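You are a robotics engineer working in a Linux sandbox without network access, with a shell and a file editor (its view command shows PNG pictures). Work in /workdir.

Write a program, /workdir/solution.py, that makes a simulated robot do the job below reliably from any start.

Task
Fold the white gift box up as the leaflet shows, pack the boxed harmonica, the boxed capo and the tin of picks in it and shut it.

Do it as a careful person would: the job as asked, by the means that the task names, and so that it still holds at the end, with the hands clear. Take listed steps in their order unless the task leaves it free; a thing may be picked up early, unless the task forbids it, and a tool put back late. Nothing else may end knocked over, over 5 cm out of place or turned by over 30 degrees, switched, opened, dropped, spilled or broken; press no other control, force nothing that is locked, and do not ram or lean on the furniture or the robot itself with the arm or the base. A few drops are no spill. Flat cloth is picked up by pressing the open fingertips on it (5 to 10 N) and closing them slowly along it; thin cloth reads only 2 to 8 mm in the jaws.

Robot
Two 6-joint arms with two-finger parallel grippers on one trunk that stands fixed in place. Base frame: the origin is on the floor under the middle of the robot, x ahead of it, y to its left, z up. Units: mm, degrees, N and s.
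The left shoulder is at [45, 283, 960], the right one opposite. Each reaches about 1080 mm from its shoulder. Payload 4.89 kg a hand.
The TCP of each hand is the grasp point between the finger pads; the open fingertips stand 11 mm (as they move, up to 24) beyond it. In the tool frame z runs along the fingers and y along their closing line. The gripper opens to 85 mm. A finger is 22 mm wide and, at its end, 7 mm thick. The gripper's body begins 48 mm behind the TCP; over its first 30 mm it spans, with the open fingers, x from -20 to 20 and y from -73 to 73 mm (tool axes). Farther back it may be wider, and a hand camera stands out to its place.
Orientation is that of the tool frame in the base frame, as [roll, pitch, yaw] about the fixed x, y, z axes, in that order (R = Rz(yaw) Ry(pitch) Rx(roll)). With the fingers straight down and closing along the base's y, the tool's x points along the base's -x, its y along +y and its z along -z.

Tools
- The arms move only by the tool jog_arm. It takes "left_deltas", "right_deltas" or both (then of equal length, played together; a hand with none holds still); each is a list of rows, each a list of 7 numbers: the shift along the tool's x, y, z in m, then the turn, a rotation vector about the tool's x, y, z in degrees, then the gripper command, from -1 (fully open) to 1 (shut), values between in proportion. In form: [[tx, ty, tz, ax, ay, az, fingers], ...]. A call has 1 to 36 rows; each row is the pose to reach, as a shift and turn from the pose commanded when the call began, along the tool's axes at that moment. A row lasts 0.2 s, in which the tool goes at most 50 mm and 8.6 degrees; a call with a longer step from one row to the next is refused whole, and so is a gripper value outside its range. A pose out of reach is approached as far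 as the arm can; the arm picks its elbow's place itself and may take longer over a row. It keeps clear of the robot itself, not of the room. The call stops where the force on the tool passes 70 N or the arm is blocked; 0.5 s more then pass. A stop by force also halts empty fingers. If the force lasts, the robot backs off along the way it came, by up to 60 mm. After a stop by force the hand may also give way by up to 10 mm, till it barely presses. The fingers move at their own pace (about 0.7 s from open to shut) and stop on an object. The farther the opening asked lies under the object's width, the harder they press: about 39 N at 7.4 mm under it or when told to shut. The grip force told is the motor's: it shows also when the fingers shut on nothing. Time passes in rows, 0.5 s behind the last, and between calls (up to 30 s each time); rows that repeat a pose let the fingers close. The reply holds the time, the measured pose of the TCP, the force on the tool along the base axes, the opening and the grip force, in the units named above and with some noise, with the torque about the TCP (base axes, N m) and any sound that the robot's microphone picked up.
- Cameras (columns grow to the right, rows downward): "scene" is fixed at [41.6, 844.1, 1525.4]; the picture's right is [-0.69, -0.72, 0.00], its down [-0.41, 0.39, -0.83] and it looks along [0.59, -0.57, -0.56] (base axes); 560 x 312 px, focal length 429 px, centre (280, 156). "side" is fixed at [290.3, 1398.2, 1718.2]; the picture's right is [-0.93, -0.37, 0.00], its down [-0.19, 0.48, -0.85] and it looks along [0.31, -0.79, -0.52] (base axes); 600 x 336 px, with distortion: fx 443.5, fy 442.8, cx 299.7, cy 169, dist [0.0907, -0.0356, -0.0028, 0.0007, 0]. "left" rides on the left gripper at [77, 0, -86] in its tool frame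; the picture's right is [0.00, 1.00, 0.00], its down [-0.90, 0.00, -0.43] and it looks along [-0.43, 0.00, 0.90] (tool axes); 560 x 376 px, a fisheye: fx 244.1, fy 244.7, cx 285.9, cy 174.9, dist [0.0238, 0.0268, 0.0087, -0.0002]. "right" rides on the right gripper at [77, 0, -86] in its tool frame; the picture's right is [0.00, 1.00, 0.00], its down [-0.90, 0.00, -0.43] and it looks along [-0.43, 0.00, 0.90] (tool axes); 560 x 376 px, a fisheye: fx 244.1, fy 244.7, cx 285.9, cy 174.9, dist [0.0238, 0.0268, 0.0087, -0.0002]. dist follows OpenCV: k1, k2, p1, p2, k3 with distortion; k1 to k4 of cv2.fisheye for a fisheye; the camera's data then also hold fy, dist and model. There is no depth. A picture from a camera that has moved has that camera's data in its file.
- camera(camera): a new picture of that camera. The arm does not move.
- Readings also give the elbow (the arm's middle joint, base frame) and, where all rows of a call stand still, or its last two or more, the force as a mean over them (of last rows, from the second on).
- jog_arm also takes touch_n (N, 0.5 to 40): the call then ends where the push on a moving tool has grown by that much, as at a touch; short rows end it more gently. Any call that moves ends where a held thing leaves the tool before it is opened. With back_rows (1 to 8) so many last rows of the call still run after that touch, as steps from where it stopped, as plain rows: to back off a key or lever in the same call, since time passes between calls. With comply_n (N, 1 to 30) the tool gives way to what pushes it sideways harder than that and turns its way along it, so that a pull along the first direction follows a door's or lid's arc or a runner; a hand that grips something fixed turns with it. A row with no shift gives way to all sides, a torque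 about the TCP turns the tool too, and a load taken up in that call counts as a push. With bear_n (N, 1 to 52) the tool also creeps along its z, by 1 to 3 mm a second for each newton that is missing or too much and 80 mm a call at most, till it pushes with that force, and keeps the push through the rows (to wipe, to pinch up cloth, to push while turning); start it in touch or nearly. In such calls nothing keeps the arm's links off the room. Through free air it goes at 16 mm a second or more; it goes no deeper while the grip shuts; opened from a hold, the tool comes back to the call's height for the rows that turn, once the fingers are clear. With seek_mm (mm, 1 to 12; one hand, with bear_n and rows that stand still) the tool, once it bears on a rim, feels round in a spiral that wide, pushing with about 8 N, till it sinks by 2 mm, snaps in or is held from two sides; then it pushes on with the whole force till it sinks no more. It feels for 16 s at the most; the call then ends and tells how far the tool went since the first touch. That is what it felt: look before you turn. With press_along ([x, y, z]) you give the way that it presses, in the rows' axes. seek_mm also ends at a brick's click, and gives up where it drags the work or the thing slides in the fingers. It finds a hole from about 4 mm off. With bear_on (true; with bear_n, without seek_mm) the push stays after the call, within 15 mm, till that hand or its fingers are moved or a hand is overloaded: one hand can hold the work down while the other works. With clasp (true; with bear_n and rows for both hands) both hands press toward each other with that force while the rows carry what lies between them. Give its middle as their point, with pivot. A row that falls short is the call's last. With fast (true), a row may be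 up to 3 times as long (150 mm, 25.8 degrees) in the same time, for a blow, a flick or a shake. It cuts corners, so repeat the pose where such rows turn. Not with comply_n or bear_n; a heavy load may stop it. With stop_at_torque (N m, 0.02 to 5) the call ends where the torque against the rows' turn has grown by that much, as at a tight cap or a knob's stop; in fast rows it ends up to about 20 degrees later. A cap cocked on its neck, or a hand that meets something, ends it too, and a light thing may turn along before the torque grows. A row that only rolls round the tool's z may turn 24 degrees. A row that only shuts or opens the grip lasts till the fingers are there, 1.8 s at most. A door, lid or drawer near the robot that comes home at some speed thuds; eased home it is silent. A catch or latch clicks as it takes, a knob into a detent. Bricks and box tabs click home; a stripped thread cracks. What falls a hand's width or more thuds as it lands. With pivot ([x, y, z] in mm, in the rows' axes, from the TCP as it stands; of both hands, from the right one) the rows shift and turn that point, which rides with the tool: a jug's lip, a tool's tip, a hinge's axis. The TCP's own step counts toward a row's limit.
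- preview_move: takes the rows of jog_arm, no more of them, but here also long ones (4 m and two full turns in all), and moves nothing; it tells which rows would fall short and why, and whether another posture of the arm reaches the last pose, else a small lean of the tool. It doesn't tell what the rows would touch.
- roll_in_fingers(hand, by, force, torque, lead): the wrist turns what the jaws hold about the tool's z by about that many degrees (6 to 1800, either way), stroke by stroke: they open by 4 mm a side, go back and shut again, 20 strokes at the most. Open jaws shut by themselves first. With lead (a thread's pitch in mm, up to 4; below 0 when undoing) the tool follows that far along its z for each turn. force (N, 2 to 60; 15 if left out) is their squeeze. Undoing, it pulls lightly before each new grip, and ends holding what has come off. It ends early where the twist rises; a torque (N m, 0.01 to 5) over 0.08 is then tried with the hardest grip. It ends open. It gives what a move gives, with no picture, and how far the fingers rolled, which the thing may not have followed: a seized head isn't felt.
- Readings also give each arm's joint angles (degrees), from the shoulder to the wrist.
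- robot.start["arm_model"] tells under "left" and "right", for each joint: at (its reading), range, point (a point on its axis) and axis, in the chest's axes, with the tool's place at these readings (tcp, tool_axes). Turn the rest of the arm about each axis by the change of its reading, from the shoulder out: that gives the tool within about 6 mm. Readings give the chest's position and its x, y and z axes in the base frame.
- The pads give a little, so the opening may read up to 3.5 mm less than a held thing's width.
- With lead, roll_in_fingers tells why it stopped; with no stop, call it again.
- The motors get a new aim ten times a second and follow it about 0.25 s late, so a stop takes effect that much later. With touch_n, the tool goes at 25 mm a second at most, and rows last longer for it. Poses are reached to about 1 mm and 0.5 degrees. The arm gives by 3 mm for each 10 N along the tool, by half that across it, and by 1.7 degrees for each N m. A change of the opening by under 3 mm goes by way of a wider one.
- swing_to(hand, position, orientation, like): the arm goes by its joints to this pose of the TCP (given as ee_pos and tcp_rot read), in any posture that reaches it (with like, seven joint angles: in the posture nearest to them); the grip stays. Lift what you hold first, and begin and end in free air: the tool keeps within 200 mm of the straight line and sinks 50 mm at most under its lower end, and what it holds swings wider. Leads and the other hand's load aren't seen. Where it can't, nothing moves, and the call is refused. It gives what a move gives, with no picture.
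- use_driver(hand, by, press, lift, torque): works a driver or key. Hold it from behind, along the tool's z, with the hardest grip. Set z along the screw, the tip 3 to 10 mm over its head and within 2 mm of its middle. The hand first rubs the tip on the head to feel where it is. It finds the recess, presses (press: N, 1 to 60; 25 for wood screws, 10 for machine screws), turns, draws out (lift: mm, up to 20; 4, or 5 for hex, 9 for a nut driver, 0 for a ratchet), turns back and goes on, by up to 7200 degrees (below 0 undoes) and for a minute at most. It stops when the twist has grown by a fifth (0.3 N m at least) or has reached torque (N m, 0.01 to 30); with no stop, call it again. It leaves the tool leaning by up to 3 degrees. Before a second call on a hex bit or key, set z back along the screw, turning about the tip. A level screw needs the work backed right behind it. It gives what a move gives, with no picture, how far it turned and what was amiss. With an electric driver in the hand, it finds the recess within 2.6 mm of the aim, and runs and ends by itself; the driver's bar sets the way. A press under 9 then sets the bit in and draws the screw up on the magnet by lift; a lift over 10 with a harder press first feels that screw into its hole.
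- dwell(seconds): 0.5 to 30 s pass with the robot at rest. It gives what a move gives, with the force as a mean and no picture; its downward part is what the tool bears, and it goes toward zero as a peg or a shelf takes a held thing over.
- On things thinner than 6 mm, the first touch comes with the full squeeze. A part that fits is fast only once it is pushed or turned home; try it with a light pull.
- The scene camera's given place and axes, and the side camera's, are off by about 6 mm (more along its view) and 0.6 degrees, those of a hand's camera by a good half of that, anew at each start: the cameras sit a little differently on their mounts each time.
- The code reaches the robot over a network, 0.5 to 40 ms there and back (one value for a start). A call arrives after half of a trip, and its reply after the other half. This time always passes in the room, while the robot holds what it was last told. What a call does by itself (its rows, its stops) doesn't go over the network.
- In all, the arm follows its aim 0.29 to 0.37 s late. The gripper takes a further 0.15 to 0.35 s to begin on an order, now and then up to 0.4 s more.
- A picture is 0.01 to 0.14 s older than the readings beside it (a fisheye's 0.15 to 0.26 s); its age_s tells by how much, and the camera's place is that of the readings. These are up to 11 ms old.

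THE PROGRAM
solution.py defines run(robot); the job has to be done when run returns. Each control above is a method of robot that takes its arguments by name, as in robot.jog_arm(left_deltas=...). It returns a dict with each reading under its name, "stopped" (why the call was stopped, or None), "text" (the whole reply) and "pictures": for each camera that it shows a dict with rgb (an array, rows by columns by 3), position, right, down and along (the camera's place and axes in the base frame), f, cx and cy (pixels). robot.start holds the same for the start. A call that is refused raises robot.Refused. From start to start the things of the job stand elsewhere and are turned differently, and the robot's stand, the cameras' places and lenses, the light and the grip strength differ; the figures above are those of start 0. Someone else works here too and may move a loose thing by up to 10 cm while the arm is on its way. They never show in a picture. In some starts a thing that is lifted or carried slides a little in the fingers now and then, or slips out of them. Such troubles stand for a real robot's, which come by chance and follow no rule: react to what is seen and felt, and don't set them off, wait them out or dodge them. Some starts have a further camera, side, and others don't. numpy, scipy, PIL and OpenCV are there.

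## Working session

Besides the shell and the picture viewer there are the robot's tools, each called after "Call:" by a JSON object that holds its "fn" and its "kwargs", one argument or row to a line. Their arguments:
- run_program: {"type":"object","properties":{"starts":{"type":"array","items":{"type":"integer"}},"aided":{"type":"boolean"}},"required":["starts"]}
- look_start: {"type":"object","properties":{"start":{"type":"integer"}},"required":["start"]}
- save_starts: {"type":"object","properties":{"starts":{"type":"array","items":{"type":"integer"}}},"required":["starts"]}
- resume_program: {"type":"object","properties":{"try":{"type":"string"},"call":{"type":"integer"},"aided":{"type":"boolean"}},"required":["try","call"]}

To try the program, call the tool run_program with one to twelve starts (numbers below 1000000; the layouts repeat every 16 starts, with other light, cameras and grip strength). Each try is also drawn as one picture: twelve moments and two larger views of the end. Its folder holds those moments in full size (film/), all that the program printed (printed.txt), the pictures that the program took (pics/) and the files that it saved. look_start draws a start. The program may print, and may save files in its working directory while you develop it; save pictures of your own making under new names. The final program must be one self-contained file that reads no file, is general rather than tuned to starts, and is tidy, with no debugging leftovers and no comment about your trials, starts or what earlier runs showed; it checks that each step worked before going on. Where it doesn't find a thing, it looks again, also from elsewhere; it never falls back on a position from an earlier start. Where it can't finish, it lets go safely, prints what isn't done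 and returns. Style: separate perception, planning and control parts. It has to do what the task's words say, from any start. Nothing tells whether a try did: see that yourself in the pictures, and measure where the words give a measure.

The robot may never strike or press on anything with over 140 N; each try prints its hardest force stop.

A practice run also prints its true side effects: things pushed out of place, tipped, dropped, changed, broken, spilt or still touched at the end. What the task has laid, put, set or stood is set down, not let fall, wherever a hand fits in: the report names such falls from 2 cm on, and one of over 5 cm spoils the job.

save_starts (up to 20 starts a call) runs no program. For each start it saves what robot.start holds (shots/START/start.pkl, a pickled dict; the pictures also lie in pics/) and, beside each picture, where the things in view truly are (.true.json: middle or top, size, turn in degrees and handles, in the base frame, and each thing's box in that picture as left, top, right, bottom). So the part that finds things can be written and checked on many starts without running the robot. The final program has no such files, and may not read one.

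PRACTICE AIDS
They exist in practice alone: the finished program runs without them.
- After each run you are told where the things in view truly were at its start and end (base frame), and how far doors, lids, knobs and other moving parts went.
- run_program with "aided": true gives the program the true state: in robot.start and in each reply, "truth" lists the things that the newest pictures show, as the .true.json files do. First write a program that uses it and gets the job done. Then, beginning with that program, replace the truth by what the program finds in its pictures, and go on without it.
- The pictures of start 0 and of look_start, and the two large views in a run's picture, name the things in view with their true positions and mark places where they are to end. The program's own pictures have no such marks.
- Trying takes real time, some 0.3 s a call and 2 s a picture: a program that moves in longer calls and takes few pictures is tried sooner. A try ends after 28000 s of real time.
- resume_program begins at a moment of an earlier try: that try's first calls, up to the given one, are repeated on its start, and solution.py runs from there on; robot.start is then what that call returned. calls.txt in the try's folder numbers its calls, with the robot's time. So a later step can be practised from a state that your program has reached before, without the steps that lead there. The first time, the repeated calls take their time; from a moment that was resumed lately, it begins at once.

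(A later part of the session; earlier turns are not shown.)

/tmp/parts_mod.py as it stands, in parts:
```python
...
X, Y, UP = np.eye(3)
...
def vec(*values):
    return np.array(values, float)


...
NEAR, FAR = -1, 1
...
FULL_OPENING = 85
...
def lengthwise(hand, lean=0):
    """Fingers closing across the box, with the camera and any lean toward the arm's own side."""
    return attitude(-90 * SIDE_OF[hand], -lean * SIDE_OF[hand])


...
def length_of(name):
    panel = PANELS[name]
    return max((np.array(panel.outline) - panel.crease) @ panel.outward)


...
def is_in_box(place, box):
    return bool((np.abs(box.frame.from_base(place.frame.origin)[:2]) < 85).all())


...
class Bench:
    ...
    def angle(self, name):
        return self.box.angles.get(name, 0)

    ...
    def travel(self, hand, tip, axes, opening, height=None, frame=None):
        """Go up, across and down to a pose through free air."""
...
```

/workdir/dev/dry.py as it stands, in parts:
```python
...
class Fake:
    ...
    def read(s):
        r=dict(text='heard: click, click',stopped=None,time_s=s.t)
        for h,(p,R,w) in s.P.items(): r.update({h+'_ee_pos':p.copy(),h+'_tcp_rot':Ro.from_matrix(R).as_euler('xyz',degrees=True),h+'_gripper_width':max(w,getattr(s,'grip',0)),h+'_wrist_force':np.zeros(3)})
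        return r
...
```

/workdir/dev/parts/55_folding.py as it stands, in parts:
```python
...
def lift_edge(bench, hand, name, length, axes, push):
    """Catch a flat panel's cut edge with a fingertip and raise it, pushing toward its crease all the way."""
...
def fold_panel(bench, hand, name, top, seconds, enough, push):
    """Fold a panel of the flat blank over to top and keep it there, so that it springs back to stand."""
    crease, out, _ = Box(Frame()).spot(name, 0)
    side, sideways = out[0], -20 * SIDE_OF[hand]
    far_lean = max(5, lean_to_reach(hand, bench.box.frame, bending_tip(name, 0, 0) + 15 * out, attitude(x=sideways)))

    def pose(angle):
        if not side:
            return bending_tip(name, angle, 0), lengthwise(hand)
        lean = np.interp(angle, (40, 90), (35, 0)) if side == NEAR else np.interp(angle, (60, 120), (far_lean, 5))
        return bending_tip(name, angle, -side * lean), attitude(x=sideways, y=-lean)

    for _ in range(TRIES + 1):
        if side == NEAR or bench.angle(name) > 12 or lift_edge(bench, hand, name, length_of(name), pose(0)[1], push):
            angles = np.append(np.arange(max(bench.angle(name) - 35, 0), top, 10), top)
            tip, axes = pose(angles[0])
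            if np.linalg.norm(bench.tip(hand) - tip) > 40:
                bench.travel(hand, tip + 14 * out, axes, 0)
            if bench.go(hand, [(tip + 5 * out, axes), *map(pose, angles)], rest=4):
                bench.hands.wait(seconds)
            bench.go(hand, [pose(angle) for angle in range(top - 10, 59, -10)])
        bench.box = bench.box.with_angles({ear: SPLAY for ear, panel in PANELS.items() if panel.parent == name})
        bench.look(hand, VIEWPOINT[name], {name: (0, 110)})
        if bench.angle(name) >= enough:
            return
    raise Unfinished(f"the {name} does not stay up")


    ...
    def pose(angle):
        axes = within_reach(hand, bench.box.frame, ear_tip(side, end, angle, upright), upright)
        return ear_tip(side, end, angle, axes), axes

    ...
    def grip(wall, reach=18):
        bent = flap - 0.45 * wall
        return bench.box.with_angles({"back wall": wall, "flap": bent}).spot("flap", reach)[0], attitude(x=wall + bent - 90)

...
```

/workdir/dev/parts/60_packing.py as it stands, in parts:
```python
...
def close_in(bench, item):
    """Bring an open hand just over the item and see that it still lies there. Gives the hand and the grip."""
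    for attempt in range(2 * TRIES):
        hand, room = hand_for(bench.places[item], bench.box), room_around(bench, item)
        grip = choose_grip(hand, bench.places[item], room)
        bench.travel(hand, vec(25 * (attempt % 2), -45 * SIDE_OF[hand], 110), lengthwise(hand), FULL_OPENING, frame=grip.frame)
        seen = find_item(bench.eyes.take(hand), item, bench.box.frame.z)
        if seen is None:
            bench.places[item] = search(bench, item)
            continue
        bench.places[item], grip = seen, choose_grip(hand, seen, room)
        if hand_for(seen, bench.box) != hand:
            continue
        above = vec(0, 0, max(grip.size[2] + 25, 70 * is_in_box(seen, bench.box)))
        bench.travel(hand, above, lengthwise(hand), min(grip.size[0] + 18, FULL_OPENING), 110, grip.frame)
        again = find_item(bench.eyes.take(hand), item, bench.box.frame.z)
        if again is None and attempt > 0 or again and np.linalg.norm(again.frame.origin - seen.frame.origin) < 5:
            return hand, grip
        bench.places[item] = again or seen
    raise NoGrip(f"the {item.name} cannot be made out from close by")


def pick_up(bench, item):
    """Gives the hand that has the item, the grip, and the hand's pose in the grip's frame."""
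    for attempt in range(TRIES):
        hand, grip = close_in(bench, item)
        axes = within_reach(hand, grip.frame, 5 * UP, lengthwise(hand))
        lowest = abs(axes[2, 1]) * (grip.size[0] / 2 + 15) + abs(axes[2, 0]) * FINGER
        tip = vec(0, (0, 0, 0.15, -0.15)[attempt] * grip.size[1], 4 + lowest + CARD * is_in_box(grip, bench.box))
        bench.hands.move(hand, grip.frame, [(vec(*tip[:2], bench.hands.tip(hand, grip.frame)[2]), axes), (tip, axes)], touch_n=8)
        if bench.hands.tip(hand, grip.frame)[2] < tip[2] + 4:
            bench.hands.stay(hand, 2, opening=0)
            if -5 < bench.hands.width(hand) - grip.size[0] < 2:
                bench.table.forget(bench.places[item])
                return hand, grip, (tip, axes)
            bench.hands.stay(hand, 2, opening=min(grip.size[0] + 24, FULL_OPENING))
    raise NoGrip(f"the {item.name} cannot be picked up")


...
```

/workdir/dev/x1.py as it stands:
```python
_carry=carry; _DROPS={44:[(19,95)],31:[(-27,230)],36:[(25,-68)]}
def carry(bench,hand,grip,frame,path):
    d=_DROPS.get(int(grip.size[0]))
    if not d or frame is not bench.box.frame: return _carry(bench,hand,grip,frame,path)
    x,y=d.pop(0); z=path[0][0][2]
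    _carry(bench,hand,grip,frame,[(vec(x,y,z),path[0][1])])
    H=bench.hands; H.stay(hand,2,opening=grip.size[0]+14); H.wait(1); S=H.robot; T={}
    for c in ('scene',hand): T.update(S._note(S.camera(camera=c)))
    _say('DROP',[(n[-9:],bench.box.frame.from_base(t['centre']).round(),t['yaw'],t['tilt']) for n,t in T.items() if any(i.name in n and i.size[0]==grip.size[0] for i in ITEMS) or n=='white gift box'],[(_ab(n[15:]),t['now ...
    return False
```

Call:
{"fn": "resume_program", "kwargs": {
  "try": "runs/054_start34",
  "call": 205,
  "aided": true
}}

```text
start 34: the program ran to its end; ended at 619 s after 60 calls; force stops 0; side effects: fan picks was dropped, not set down; tin of picks was let fall 15 cm into its place; picture: runs/060_start34/film.png
truly, at the start (base frame, mm): white gift box middle [757.0, -132.0, 741.0], turned 5.0 degrees; boxed harmonica middle [740.0, 423.0, 750.0], turned -166.0 degrees; white gift box inside top [756.0, -130.0, 743.0], turned 5.0 degrees; boxed capo middle [777.0, -374.0, 749.0], turned 135.0 degrees; tin of picks middle [921.0, 388.0, 748.0], turned 145.0 degrees; white gift box lid flap middle [727.0, 192.0, 741.0], turned to -0.0 degrees (shut 90.0, open 0.0); white gift box left front ear middle [659.0, -254.0, 741.0], turned to -0.0 degrees (shut 90.0, open 0.0); white gift box lid middle [736.0, 89.0, 741.0], turned to 0.0 degrees (shut 90.0, open 0.0); white gift box wall top middle [770.0, -274.0, 741.0], turned to -0.0 degrees (shut 90.0, open 0.0); white gift box inner wall middle [773.0, -304.0, 741.0], turned to -0.0 degrees (shut 90.0, open 0.0); white gift box left lid wing middle [639.0, 83.0, 741.0], turned to 0.0 degrees (shut 90.0, open 0.0); white gift box front wall middle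 [767.0, -245.0, 741.0], turned to -0.0 degrees (shut 90.0, open 0.0); white gift box left side middle [649.0, -142.0, 741.0], turned to 0.0 degrees (shut 90.0, open 0.0); white gift box right lid wing middle [833.0, 101.0, 741.0], turned to 0.0 degrees (shut 90.0, open 0.0); white gift box right front ear middle [875.0, -234.0, 741.0], turned to -0.0 degrees (shut 90.0, open 0.0); white gift box back wall middle [746.0, -19.0, 741.0], turned to -0.0 degrees (shut 90.0, open 0.0)
truly, at the end (base frame, mm): white gift box middle [723.0, -76.0, 741.0], turned 1.0 degrees; boxed harmonica middle [740.0, 423.0, 750.0], turned -166.0 degrees; white gift box inside top [723.0, -74.0, 743.0], turned 1.0 degrees; boxed capo middle [869.0, -433.0, 749.0], turned 135.0 degrees; tin of picks middle [710.0, 16.0, 766.0], turned 92.0 degrees; white gift box wall top middle [724.0, -159.0, 795.0], turned to 78.9 degrees (shut 90.0, open 0.0); white gift box lid flap middle [720.0, 234.0, 773.0], turned to 66.0 degrees (shut 90.0, open 0.0); white gift box front wall middle [724.0, -163.0, 768.0], turned to 89.6 degrees (shut 90.0, open 0.0); white gift box inner wall middle [724.0, -156.0, 770.0], turned to 100.2 degrees (shut 90.0, open 0.0); white gift box left lid wing middle [645.0, 147.0, 770.0], turned to 93.1 degrees (shut 90.0, open 0.0); white gift box right lid wing middle [796.0, 148.0, 770.0], turned to 94.2 degrees (shut 90.0, open 0.0); white gift box lid middle [721.0, 145.0, 749.0], turned to -2.0 degrees (shut 90.0, open 0.0); white gift box left side middle [642.0, -77.0, 768.0], turned to 91.5 degrees (shut 90.0, open 0.0); white gift box right side middle [805.0, -75.0, 768.0], turned to 88.7 degrees (shut 90.0, open 0.0); white gift box left back ear middle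 [670.0, 11.0, 767.0], turned to 81.7 degrees (shut 90.0, open 0.0); white gift box back wall middle [722.0, 37.0, 744.0], turned to 4.5 degrees (shut 90.0, open 0.0)
truly, parts that move: white gift box lid flap turns from 90 (shut) to 0 (open) degrees: -0 at the start, -0 to 66 on the way, 66 at the end; white gift box left front ear turns from 90 (shut) to 0 (open) degrees: -0 at the start, -0 to 89.6 on the way, 89.6 at the end; white gift box lid turns from 90 (shut) to 0 (open) degrees: 0 at the start, -2 to 0 on the way, -2 at the end; white gift box wall top turns from 90 (shut) to 0 (open) degrees: -0 at the start, -0 to 78.9 on the way, 78.9 at the end; white gift box inner wall turns from 90 (shut) to 0 (open) degrees: -0 at the start, -0 to 100.2 on the way, 100.2 at the end; white gift box left lid wing turns from 90 (shut) to 0 (open) degrees: 0 at the start, 0 to 93.2 on the way, 93.1 at the end; white gift box front wall turns from 90 (shut) to 0 (open) degrees: -0 at the start, -0 to 89.6 on the way, 89.6 at the end; white gift box left side turns from 90 (shut) to 0 (open) degrees: 0 at the start, 0 to 91.5 on the way, 91.5 at the end
FAILED after | NoGrip('the tin of picks cannot be picked up')
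```

```bash
cd /workdir && W=170 dev/l 060 12 | awk '/== 9/{s=1} !s || /LOOK|Unf|==/' | grep -v "^ #.*w8[456]$" | cut -c1-120 | head -70
```

```text
 #217 549.9 l [198. 466.4 176.3] F[ 0.6 0.7 -1. ] w44
 #218 553.5 l [ 17.6 96.7 175.4] F[ 0.1 -0.3 0.4] w44
 #219 554.9 l [ 17.7 96.9 175.4] F[-0.1 0. -0.1] w58 heard: thud
DROP [(' gift box', array([1., 2., 1.]), 1, 0), (' of picks', array([-13., 88., 30.]), 88, 90)] [('l', -1.3), ('bw', 24.
 #225 558.2 l [ 17.7 96.9 175.4] F[-0.1 0. -0.1] w56
ITEM #228 tin of picks None true [([711, 10, 770], 88, 90)]
ITEM #230 tin of picks (714.3 7.3 -2) (17, 44, 44) fit 2.4 true [([711, 10, 770], 88, 90)]
ITEM #232 tin of picks (711.1 6.5 -1) (17, 44, 44) fit 0.8 true [([711, 10, 770], 88, 90)]
 #233 573.0 r [-12.1 84.3 70.6] F[ 0.2 0.1 -0.6] w36
ITEM #234 tin of picks None true [([711, 10, 770], 88, 90)]
ITEM #236 tin of picks (709.5 7.6 -2) (17, 44, 44) fit 1.6 true [([711, 10, 770], 88, 90)]
 #237 578.0 r [-14.3 86.4 69.3] F[ 0.5 0.1 -0.3] w36
ITEM #238 tin of picks None true [([711, 10, 770], 88, 90)]
 #239 580.3 r [-13.3 86.4 47.5] F[ 1. -0.1 0.7] w36 TOUCH
ITEM #241 tin of picks (711.6 16.1 -2) (17, 44, 44) fit 1.5 true [([711, 16, 766], 99, 89)]
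ITEM #244 tin of picks (710.1 13.6 0) (17, 44, 44) fit 2.2 true [([711, 16, 766], 99, 89)]
 #245 590.6 l [-14. 91.1 68.7] F[ 1. -0.2 -0.4] w35
ITEM #246 tin of picks None true [([711, 16, 766], 99, 89)]
 #247 592.8 l [-13.8 90.9 47.1] F[0.2 0. 0.6] w35 TOUCH
ITEM #249 tin of picks (709.8 14.1 -2) (17, 44, 44) fit 1.3 true [([710, 16, 766], 94, 90)]
 #250 597.2 l [-14.3 91.2 68. ] F[ 1.1 -0.4 -0.2] w35
ITEM #251 tin of picks None true [([710, 16, 766], 94, 90)]
ITEM #253 tin of picks (709.4 13.6 0) (17, 44, 44) fit 1.8 true [([710, 16, 766], 94, 90)]
 #254 601.4 l [-15.2 91.3 68.1] F[ 0.2 -0.4 -0.1] w35
ITEM #255 tin of picks None true [([710, 16, 766], 94, 90)]
 #256 603.6 l [-14.8 98. 47.6] F[0.9 0.2 1. ] w35 TOUCH
ITEM #258 tin of picks (710.5 13.8 -2) (17, 44, 44) fit 1.2 true [([710, 16, 766], 93, 90)]
 #259 608.0 l [-12.2 91.1 68.9] F[1. 0.5 0.2] w35
ITEM #260 tin of picks None true [([710, 16, 766], 93, 90)]
ITEM #262 tin of picks (708.9 13.3 0) (17, 44, 44) fit 1.9 true [([710, 16, 766], 93, 90)]
 #263 612.2 l [-15.5 91.8 69.2] F[0.4 0. 0.9] w35
ITEM #264 tin of picks None true [([710, 16, 766], 93, 90)]
 #265 614.4 l [-14.8 84.7 47.8] F[0.5 0.2 2.6] w35 TOUCH
Traceback (most recent call last):
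 File "solution.py", line 1797, in run
 _say('== %d %s'%(i,name)); step(B); done.append('%d:%.0fs'%(i,S.t))
 ~~~~^^^
 File "solution.py", line 1601, in pack_items
 pack(bench, item)
 ~~~~^^^^^^^^^^^^^
 File "solution.py", line 1582, in pack
 is_set_down = bring_to_box(bench, item, look_again=attempt > 0)
 File "solution.py", line 1556, in bring_to_box
 hand, grip, (tip, axes) = pick_up(bench, item)
 ~~~~~~~^^^^^^^^^^^^^
 File "solution.py", line 1514, in pick_up
 raise NoGrip(f"the {item.name} cannot be picked up")
<run_path>.NoGrip: the tin of picks cannot be picked up

 #266 617.5 l [-15.9 336.5 278.9] F[-0. 0.2 0.2] w35
```

```bash
cd /workdir && sed -i 's/(0, 0, 0.15, -0.15)\[attempt\]/(0, 0, 0.35, -0.35)[attempt]/' dev/parts/60_packing.py && X=x1.py dev/b 054_start34 8 9
```

```text
resume /workdir/runs/054_start34 step 8 call 205
```

Call:
{"fn": "resume_program", "kwargs": {
  "try": "runs/054_start34",
  "call": 205,
  "aided": true
}}

```text
start 34: the program ran to its end; ended at 648 s after 63 calls; force stops 0; side effects: fan picks was dropped, not set down; tin of picks was let fall 15 cm into its place; picture: runs/061_start34/film.png
truly, at the start (base frame, mm): white gift box middle [757.0, -132.0, 741.0], turned 5.0 degrees; boxed harmonica middle [740.0, 423.0, 750.0], turned -166.0 degrees; white gift box inside top [756.0, -130.0, 743.0], turned 5.0 degrees; boxed capo middle [777.0, -374.0, 749.0], turned 135.0 degrees; tin of picks middle [921.0, 388.0, 748.0], turned 145.0 degrees; white gift box lid flap middle [727.0, 192.0, 741.0], turned to -0.0 degrees (shut 90.0, open 0.0); white gift box left front ear middle [659.0, -254.0, 741.0], turned to -0.0 degrees (shut 90.0, open 0.0); white gift box lid middle [736.0,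 89.0, 741.0], turned to 0.0 degrees (shut 90.0, open 0.0); white gift box wall top middle [770.0, -274.0, 741.0], turned to -0.0 degrees (shut 90.0, open 0.0); white gift box inner wall middle [773.0, -304.0, 741.0], turned to -0.0 degrees (shut 90.0, open 0.0); white gift box left lid wing middle [639.0, 83.0, 741.0], turned to 0.0 degrees (shut 90.0, open 0.0); white gift box front wall middle [767.0, -245.0, 741.0], turned to -0.0 degrees (shut 90.0, open 0.0); white gift box left side middle [649.0, -142.0, 741.0], turned to 0.0 degrees (shut 90.0, open 0.0); white gift box right lid wing middle [833.0, 101.0, 741.0], turned to 0.0 degrees (shut 90.0, open 0.0); white gift box right front ear middle [875.0, -234.0, 741.0], turned to -0.0 degrees (shut 90.0, open 0.0); white gift box back wall middle [746.0, -19.0, 741.0], turned to -0.0 degrees (shut 90.0, open 0.0)
truly, at the end (base frame, mm): white gift box middle [724.0, -78.0, 741.0], turned 0.0 degrees; boxed harmonica middle [740.0, 423.0, 750.0], turned -166.0 degrees; white gift box inside top [724.0, -76.0, 743.0], turned 0.0 degrees; boxed capo middle [869.0, -433.0, 749.0], turned 135.0 degrees; tin of picks middle [728.0, 14.0, 772.0], turned -125.0 degrees; white gift box wall top middle [724.0, -161.0, 795.0], turned to 78.9 degrees (shut 90.0, open 0.0); white gift box lid flap middle [724.0, 206.0, 852.0], turned to 66.0 degrees (shut 90.0, open 0.0); white gift box front wall middle [724.0, -165.0, 768.0], turned to 89.6 degrees (shut 90.0, open 0.0); white gift box inner wall middle [724.0, -158.0, 770.0], turned to 100.2 degrees (shut 90.0, open 0.0); white gift box left front ear middle [671.0, -161.0, 769.0], turned to 89.6 degrees (shut 90.0, open 0.0); white gift box right front ear middle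 [776.0, -161.0, 769.0], turned to 89.6 degrees (shut 90.0, open 0.0); white gift box left side middle [641.0, -78.0, 768.0], turned to 88.7 degrees (shut 90.0, open 0.0); white gift box right side middle [806.0, -78.0, 768.0], turned to 88.7 degrees (shut 90.0, open 0.0); white gift box left lid wing middle [648.0, 126.0, 818.0], turned to 93.1 degrees (shut 90.0, open 0.0); white gift box right lid wing middle [799.0, 126.0, 818.0], turned to 94.2 degrees (shut 90.0, open 0.0); white gift box lid middle [724.0, 131.0, 797.0], turned to -1.2 degrees (shut 90.0, open 0.0)
truly, parts that move: white gift box lid flap turns from 90 (shut) to 0 (open) degrees: -0 at the start, -0 to 66 on the way, 66 at the end; white gift box left front ear turns from 90 (shut) to 0 (open) degrees: -0 at the start, -0 to 89.6 on the way, 89.6 at the end; white gift box lid turns from 90 (shut) to 0 (open) degrees: 0 at the start, -1.2 to 0 on the way, -1.2 at the end; white gift box wall top turns from 90 (shut) to 0 (open) degrees: -0 at the start, -0 to 78.9 on the way, 78.9 at the end; white gift box inner wall turns from 90 (shut) to 0 (open) degrees: -0 at the start, -0 to 100.2 on the way, 100.2 at the end; white gift box left lid wing turns from 90 (shut) to 0 (open) degrees: 0 at the start, 0 to 93.2 on the way, 93.1 at the end; white gift box front wall turns from 90 (shut) to 0 (open) degrees: -0 at the start, -0 to 89.6 on the way, 89.6 at the end; white gift box left side turns from 90 (shut) to 0 (open) degrees: 0 at the start, 0 to 88.7 on the way, 88.7 at the end
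FAILED after | NoGrip('the tin of picks cannot be made out from close by')
```

```bash
cd /workdir && W=170 dev/l 061 12 | grep -E "DROP|TOUCH|LOOK|==|Unf|NoG|w(17|31|36|44)$" | cut -c1-110 | head -50
```

```text
 #217 549.8 l [198.2 465.4 176.4] F[ 0.6 0.7 -0.9] w44
 #218 553.5 l [ 19.6 95.5 175.5] F[ 0.1 -0.2 0.3] w44
DROP [(' gift box', array([ 0., -0., 1.]), 0, 0), (' of picks', array([ 4., 92., 32.]), -125, 54)] [('l', -1.2
 _say('== %d %s'%(i,name)); step(B); done.append('%d:%.0fs'%(i,S.t))
 raise NoGrip(f"the {item.name} cannot be made out from close by")
<run_path>.NoGrip: the tin of picks cannot be made out from close by
```

```bash
cd /workdir; sed -i 's/_DROPS={[^}]*}/_DROPS={31:[(-27,200)],36:[(25,-68)]}/' dev/x1.py; X=x1.py dev/b 054_start34 8 9
```

```text
resume /workdir/runs/054_start34 step 8 call 205
```

Call:
{"fn": "resume_program", "kwargs": {
  "try": "runs/054_start34",
  "call": 205,
  "aided": true
}}

```text
start 34: the program ran to its end; ended at 801 s after 129 calls; force stops 0; side effects: fan capo was dropped, not set down; boxed capo was let fall 3 cm into its place; picture: runs/062_start34/film.png
truly, at the start (base frame, mm): white gift box middle [757.0, -132.0, 741.0], turned 5.0 degrees; boxed harmonica middle [740.0, 423.0, 750.0], turned -166.0 degrees; white gift box inside top [756.0, -130.0, 743.0], turned 5.0 degrees; boxed capo middle [777.0, -374.0, 749.0], turned 135.0 degrees; tin of picks middle [921.0, 388.0, 748.0], turned 145.0 degrees; white gift box lid flap middle [727.0, 192.0, 741.0], turned to -0.0 degrees (shut 90.0, open 0.0); white gift box left front ear middle [659.0, -254.0, 741.0], turned to -0.0 degrees (shut 90.0, open 0.0); white gift box lid middle [736.0, 89.0, 741.0], turned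 to 0.0 degrees (shut 90.0, open 0.0); white gift box wall top middle [770.0, -274.0, 741.0], turned to -0.0 degrees (shut 90.0, open 0.0); white gift box inner wall middle [773.0, -304.0, 741.0], turned to -0.0 degrees (shut 90.0, open 0.0); white gift box left lid wing middle [639.0, 83.0, 741.0], turned to 0.0 degrees (shut 90.0, open 0.0); white gift box front wall middle [767.0, -245.0, 741.0], turned to -0.0 degrees (shut 90.0, open 0.0); white gift box left side middle [649.0, -142.0, 741.0], turned to 0.0 degrees (shut 90.0, open 0.0); white gift box right lid wing middle [833.0, 101.0, 741.0], turned to 0.0 degrees (shut 90.0, open 0.0); white gift box right front ear middle [875.0, -234.0, 741.0], turned to -0.0 degrees (shut 90.0, open 0.0); white gift box back wall middle [746.0, -19.0, 741.0], turned to -0.0 degrees (shut 90.0, open 0.0)
truly, at the end (base frame, mm): white gift box middle [724.0, -81.0, 741.0], turned 0.0 degrees; boxed harmonica middle [698.0, -82.0, 753.0], turned -180.0 degrees; white gift box inside top [724.0, -79.0, 743.0], turned 0.0 degrees; boxed capo middle [747.0, -81.0, 752.0], turned 179.0 degrees; tin of picks middle [741.0, -22.0, 751.0], turned 179.0 degrees; white gift box wall top middle [724.0, -165.0, 795.0], turned to 78.5 degrees (shut 90.0, open 0.0); white gift box front wall middle [724.0, -168.0, 768.0], turned to 89.6 degrees (shut 90.0, open 0.0); white gift box inner wall middle [724.0, -161.0, 770.0], turned to 100.6 degrees (shut 90.0, open 0.0); white gift box lid middle [724.0, -75.0, 791.0], turned to 93.4 degrees (shut 90.0, open 0.0); white gift box left lid wing middle [648.0, -77.0, 770.0], turned to 93.0 degrees (shut 90.0, open 0.0); white gift box left side middle [643.0, -81.0, 768.0], turned to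 89.6 degrees (shut 90.0, open 0.0); white gift box right side middle [806.0, -81.0, 768.0], turned to 89.6 degrees (shut 90.0, open 0.0); white gift box back wall middle [725.0, 6.0, 768.0], turned to 88.9 degrees (shut 90.0, open 0.0); white gift box left back ear middle [672.0, 3.0, 768.0], turned to 89.5 degrees (shut 90.0, open 0.0)
truly, parts that move: white gift box lid flap turns from 90 (shut) to 0 (open) degrees: -0 at the start, -0 to 121.9 on the way, 86.6 at the end; white gift box left front ear turns from 90 (shut) to 0 (open) degrees: -0 at the start, -0 to 89.6 on the way, 89.6 at the end; white gift box lid turns from 90 (shut) to 0 (open) degrees: 0 at the start, -1.7 to 93.4 on the way, 93.4 at the end; white gift box wall top turns from 90 (shut) to 0 (open) degrees: -0 at the start, -0 to 78.9 on the way, 78.5 at the end; white gift box inner wall turns from 90 (shut) to 0 (open) degrees: -0 at the start, -0 to 100.6 on the way, 100.6 at the end; white gift box left lid wing turns from 90 (shut) to 0 (open) degrees: 0 at the start, 0 to 93.2 on the way, 93 at the end; white gift box front wall turns from 90 (shut) to 0 (open) degrees: -0 at the start, -0 to 90.5 on the way, 89.6 at the end; white gift box left side turns from 90 (shut) to 0 (open) degrees: 0 at the start, 0 to 89.6 on the way, 89.6 at the end
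OK 8:675s 9:797s
```

```bash
cd /workdir && W=170 dev/l 062 12 | awk '/DROP/{s=1} s' | grep -E "DROP|TOUCH|LOOK|==|Unf|NoG|w(17|31|36|44)$|capo" | cut -c1-110 | head -44
```

```text
DROP [(' gift box', array([ 0., 3., 24.]), 0, 15), ('harmonica', array([-25., 206., 14.]), -179, 0)] [('l', -0
 #242 586.6 l [-25.4 199.8 177.2] F[-0.1 -0. -0. ] w44
 #251 601.8 l [-25.4 206.8 3.4] F[-0.1 -0.1 0.2] w31
 #252 603.9 l [-25.5 205.4 176.5] F[ 0.7 -0.8 -1.4] w31
LOOK #254 (724.6 -78.8 -0.2) err(0.6 -0.8 -0.2) 340/0.56 bw=9/15 f=73/66 fbe=86/87 ffe=90/90 fs=89/89 fw=94/94
 #255 607.3 l [-27.8 0.4 75.7] F[0.3 0.3 0.2] w31
 #256 610.8 l [-26.9 0.1 4.6] F[ 0.6 0.2 -1.9] w31
LOOK #262 (723.9 -78.2 -0.1) err(-0.1 -0.2 -0.1) 482/0.69 bw=12/? f=73/66 fbe=86/87 ffe=90/? fs=89/89 fw=96/94
ITEM #265 capo (869.1 -433.3 -45) (36, 75, 18) fit 0.4 true [([869, -433, 749], 135, 0)]
ITEM #267 capo (868.5 -434.0 -45) (36, 75, 18) fit 0.4 true [([869, -433, 749], 135, 0)]
 #269 628.8 r [ 146.1 -355.3 4.6] F[ 0.2 -0.1 -0. ] w36
 #270 630.3 r [ 145.4 -354.7 80.7] F[-0.7 -0.2 -0.4] w36
 #271 633.5 r [ 24.4 -68.8 75. ] F[ 0.1 0.5 -0.5] w36
DROP [(' gift box', array([0., 0., 1.]), 0, 0), ('oxed capo', array([23., 1., 12.]), 180, 180)] [('f', 65.9), 
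ITEM #280 capo (748.4 -68.7 3) (36, 75, 18) fit 2.2 true [([747, -77, 752], 180, 180)]
ITEM #282 capo (747.5 -76.7 0) (36, 75, 18) fit 0.4 true [([747, -77, 752], 180, 180)]
ITEM #284 capo (747.4 -76.2 -0) (36, 75, 18) fit 0.5 true [([747, -77, 752], 180, 180)]
 #285 650.8 r [24.1 0.5 16.5] F[ 0.8 -0.2 0.4] w55 TOUCH
ITEM #287 capo (747.3 -77.0 -0) (36, 75, 18) fit 0.5 true [([747, -77, 752], 180, 180)]
ITEM #289 capo (747.2 -76.1 -0) (36, 75, 18) fit 0.5 true [([747, -77, 752], 180, 180)]
 #290 658.2 r [24. 1.5 17. ] F[-0.3 -0.5 -0.3] w55 TOUCH
ITEM #292 capo (747.3 -76.9 -0) (36, 75, 18) fit 0.4 true [([747, -77, 752], 180, 180)]
ITEM #294 capo (747.4 -75.9 0) (36, 75, 18) fit 0.6 true [([747, -77, 752], 180, 180)]
 #295 666.7 r [23.9 27.5 14. ] F[1. 0.4 0.8] w54 TOUCH
ITEM #297 capo (747.2 -76.9 0) (36, 75, 18) fit 0.4 true [([747, -77, 752], 180, 180)]
ITEM #299 capo (747.5 -76.4 -0) (36, 75, 18) fit 0.5 true [([747, -77, 752], 180, 180)]
 #300 674.7 r [ 22.8 -24.9 19.3] F[ 0.7 -0.2 1.2] w54 TOUCH
== 9 shutting the lid
LOOK #302 (724.1 -77.2 -0.1) err(0.1 0.8 -0.1) 200/0.67 bw=13/15 f=72/66 fbe=86/87 ffe=90/? fs=89/89 fw=96/94 
 #304 681.1 r [ -0.3 -83.6 58.2] F[-0.8 -1.3 -0.2] w0 TOUCH
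 #305 682.1 r [ -0.4 -83.7 58.2] F[ 0.6 -2.1 -0.2] w0 TOUCH
LOOK #311 (723.9 -77.9 -0.2) err(-0.1 0.1 -0.2) 249/0.72 bw=29/? f=70/66 fbe=87/87 ffe=90/? fs=89/89 fw=97/94 
 #330 783.8 r [ 0.9 -59.5 54. ] F[ 0. -0.3 1.7] w0 TOUCH
LOOK #336 (724.3 -80.5 -0.2) err(0.3 0.5 -0.2) 405/0.74 bw=91/89 f=88/87 fbe=86/? ffe=90/? fs=89/90 fw=97/94 i
```

```bash
cd /workdir && python3 - <<'E'
p='dev/parts/60_packing.py'; s=open(p).read()
old='''        above = vec(0, 0, max(grip.size[2] + 25, 70 * is_in_box(seen, bench.box)))
        bench.travel(hand, above, lengthwise(hand), min(grip.size[0] + 18, FULL_OPENING), 110, grip.frame)
'''
new='''        above, slack = (70, 7) if is_in_box(seen, bench.box) else (grip.size[2] + 25, 18)
        bench.travel(hand, above * UP, lengthwise(hand), min(grip.size[0] + slack, FULL_OPENING), 110, grip.frame)
'''
assert old in s; open(p,'w').write(s.replace(old,new))
E
sed -i 's/_DROPS={[^}]*}/_DROPS={44:[(19,30)],36:[(25,-68)]}/' dev/x1.py; X=x1.py dev/b 054_start34 8 8
```

```text
resume /workdir/runs/054_start34 step 8 call 205
```

Call:
{"fn": "resume_program", "kwargs": {
  "try": "runs/054_start34",
  "call": 205,
  "aided": true
}}

```text
start 34: the program ran to its end; ended at 674 s after 93 calls; force stops 0; side effects: fan picks was dropped, not set down; tin of picks was let fall 16 cm into its place; picture: runs/063_start34/film.png
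truly, at the start (base frame, mm): white gift box middle [757.0, -132.0, 741.0], turned 5.0 degrees; boxed harmonica middle [740.0, 423.0, 750.0], turned -166.0 degrees; white gift box inside top [756.0, -130.0, 743.0], turned 5.0 degrees; boxed capo middle [777.0, -374.0, 749.0], turned 135.0 degrees; tin of picks middle [921.0, 388.0, 748.0], turned 145.0 degrees; white gift box lid flap middle [727.0, 192.0, 741.0], turned to -0.0 degrees (shut 90.0, open 0.0); white gift box left front ear middle [659.0, -254.0, 741.0], turned to -0.0 degrees (shut 90.0, open 0.0); white gift box lid middle [736.0, 89.0, 741.0], turned to 0.0 degrees (shut 90.0, open 0.0); white gift box wall top middle [770.0, -274.0, 741.0], turned to -0.0 degrees (shut 90.0, open 0.0); white gift box inner wall middle [773.0, -304.0, 741.0], turned to -0.0 degrees (shut 90.0, open 0.0); white gift box left lid wing middle [639.0, 83.0, 741.0], turned to 0.0 degrees (shut 90.0, open 0.0); white gift box front wall middle [767.0, -245.0, 741.0], turned to -0.0 degrees (shut 90.0, open 0.0); white gift box left side middle [649.0, -142.0, 741.0], turned to 0.0 degrees (shut 90.0, open 0.0); white gift box right lid wing middle [833.0, 101.0, 741.0], turned to 0.0 degrees (shut 90.0, open 0.0); white gift box right front ear middle [875.0, -234.0, 741.0], turned to -0.0 degrees (shut 90.0, open 0.0); white gift box back wall middle [746.0, -19.0, 741.0], turned to -0.0 degrees (shut 90.0, open 0.0)
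truly, at the end (base frame, mm): white gift box middle [724.0, -78.0, 741.0], turned 0.0 degrees; boxed harmonica middle [696.0, -77.0, 753.0], turned 179.0 degrees; white gift box inside top [724.0, -76.0, 743.0], turned 0.0 degrees; boxed capo middle [749.0, -105.0, 752.0], turned 180.0 degrees; tin of picks middle [745.0, -33.0, 751.0], turned -180.0 degrees; white gift box lid flap middle [725.0, 196.0, 867.0], turned to 66.0 degrees (shut 90.0, open 0.0); white gift box wall top middle [724.0, -161.0, 795.0], turned to 78.9 degrees (shut 90.0, open 0.0); white gift box inner wall middle [724.0, -158.0, 770.0], turned to 100.2 degrees (shut 90.0, open 0.0); white gift box front wall middle [724.0, -165.0, 768.0], turned to 89.6 degrees (shut 90.0, open 0.0); white gift box lid middle [724.0, 127.0, 806.0], turned to -0.5 degrees (shut 90.0, open 0.0); white gift box right side middle [806.0, -78.0, 768.0], turned to 88.7 degrees (shut 90.0, open 0.0); white gift box left side middle [642.0, -78.0, 768.0], turned to 88.7 degrees (shut 90.0, open 0.0); white gift box right lid wing middle [800.0, 120.0, 826.0], turned to 94.2 degrees (shut 90.0, open 0.0); white gift box left lid wing middle [649.0, 120.0, 826.0], turned to 93.1 degrees (shut 90.0, open 0.0); white gift box right back ear middle [777.0, 7.0, 769.0], turned to 87.2 degrees (shut 90.0, open 0.0); white gift box left back ear middle [671.0, 9.0, 769.0], turned to 84.0 degrees (shut 90.0, open 0.0)
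truly, parts that move: white gift box lid flap turns from 90 (shut) to 0 (open) degrees: -0 at the start, -0 to 66 on the way, 66 at the end; white gift box left front ear turns from 90 (shut) to 0 (open) degrees: -0 at the start, -0 to 89.6 on the way, 89.6 at the end; white gift box lid turns from 90 (shut) to 0 (open) degrees: 0 at the start, -0.5 to 0 on the way, -0.5 at the end; white gift box wall top turns from 90 (shut) to 0 (open) degrees: -0 at the start, -0 to 78.9 on the way, 78.9 at the end; white gift box inner wall turns from 90 (shut) to 0 (open) degrees: -0 at the start, -0 to 100.2 on the way, 100.2 at the end; white gift box left lid wing turns from 90 (shut) to 0 (open) degrees: 0 at the start, 0 to 93.2 on the way, 93.1 at the end; white gift box front wall turns from 90 (shut) to 0 (open) degrees: -0 at the start, -0 to 89.6 on the way, 89.6 at the end; white gift box left side turns from 90 (shut) to 0 (open) degrees: 0 at the start, 0 to 88.7 on the way, 88.7 at the end
OK 8:674s
```

```bash
cd /workdir && W=170 dev/l 063 12 | awk '/DROP/{s=1} s' | grep -E "DROP|TOUCH|LOOK|==|Unf|NoG|w(17|36|44)$" | cut -c1-110 | head -30
```

```text
DROP [(' gift box', array([ 0., -0., 1.]), 0, 0), (' of picks', array([20., 31., 11.]), -179, 0)] [('bw', 29.2
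 #236 579.7 r [21.7 30.7 6.9] F[ 0. -0.2 0. ] w44
 #237 581.1 r [20.4 30.9 79.3] F[-0.3 -0.4 0.2] w44
LOOK #238 (725.2 -78.0 0.3) err(1.2 -0.0 0.3) 116/0.53 bw=28/29 f=73/66 fbe=89/87 ffe=90/90 fs=89/89 fw=95/94 
 #239 582.5 r [19.1 44.9 74.5] F[-0.1 -0.2 -0.1] w44
 #240 586.2 r [19.8 44.3 7.1] F[ 0.8 -0.2 0.7] w44 TOUCH
LOOK #245 (724.1 -78.2 -0.1) err(0.1 -0.2 -0.1) 378/0.67 bw=28/29 f=72/66 fbe=88/87 ffe=90/90 fs=89/89 fw=95/9
 #256 613.5 l [-26.5 0.1 7.9] F[-0.1 -1.3 0.7] w31 TOUCH
LOOK #262 (724.1 -77.7 -0.1) err(0.1 0.3 -0.1) 439/0.70 bw=28/29 f=72/66 fbe=87/87 ffe=90/90 fs=89/89 fw=95/94
 #269 630.5 r [ 146. -354.9 4.6] F[-0.3 -0.2 0.1] w36
 #270 631.9 r [ 145.4 -354.4 80.6] F[ 0.1 0.4 -0.8] w36
 #271 635.0 r [ 24.3 -68. 74.9] F[ 0.1 0.6 -0.7] w36
DROP [(' gift box', array([-0., -0., 1.]), 0, 0), ('oxed capo', array([25., -3., 22.]), 180, 164)] [('f', 66),
 #292 662.5 r [23.8 -1.4 6.6] F[-0.1 -0. 0.1] w36
 #293 663.9 r [23.6 -1.3 79.6] F[ 0.2 0.9 -0.3] w36
LOOK #294 (724.7 -78.4 0.1) err(0.7 -0.4 0.1) 171/0.64 bw=28/29 f=71/66 fbe=87/87 ffe=90/90 fs=89/89 fw=96/94 
 #295 665.3 r [ 24.2 -27.9 74.7] F[ 0.9 -0. -1. ] w36
 #296 669.0 r [ 24.5 -28.1 6.4] F[ 0.5 -0.2 0.9] w36 TOUCH
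LOOK #301 (724.0 -77.7 -0.1) err(0.0 0.3 -0.1) 461/0.71 bw=28/? f=71/66 fbe=87/87 ffe=90/? fs=89/89 fw=96/94 i
```

```bash
cd /workdir && python3 - <<'E'
p='dev/parts/55_folding.py'; s=open(p).read()
old='''        if side == NEAR or bench.angle(name) > 12 or lift_edge(bench, hand, name, length_of(name), pose(0)[1], push):
'''
new='''        can_get_under = side == NEAR or bench.angle(name) > 25
        if can_get_under or lift_edge(bench, hand, name, length_of(name), pose(0)[1], push) or bench.angle(name) > 12:
'''
assert old in s; open(p,'w').write(s.replace(old,new))
E
ls v | head -40; ls start0/pics
```

```text
a.png
m_left0.png
m_left1.png
m_right0.png
m_right1.png
m_scene0.png
m_scene1.png
000_left.json
000_left.png
000_right.json
000_right.png
000_scene.json
000_scene.png
000_side.json
000_side.png
```

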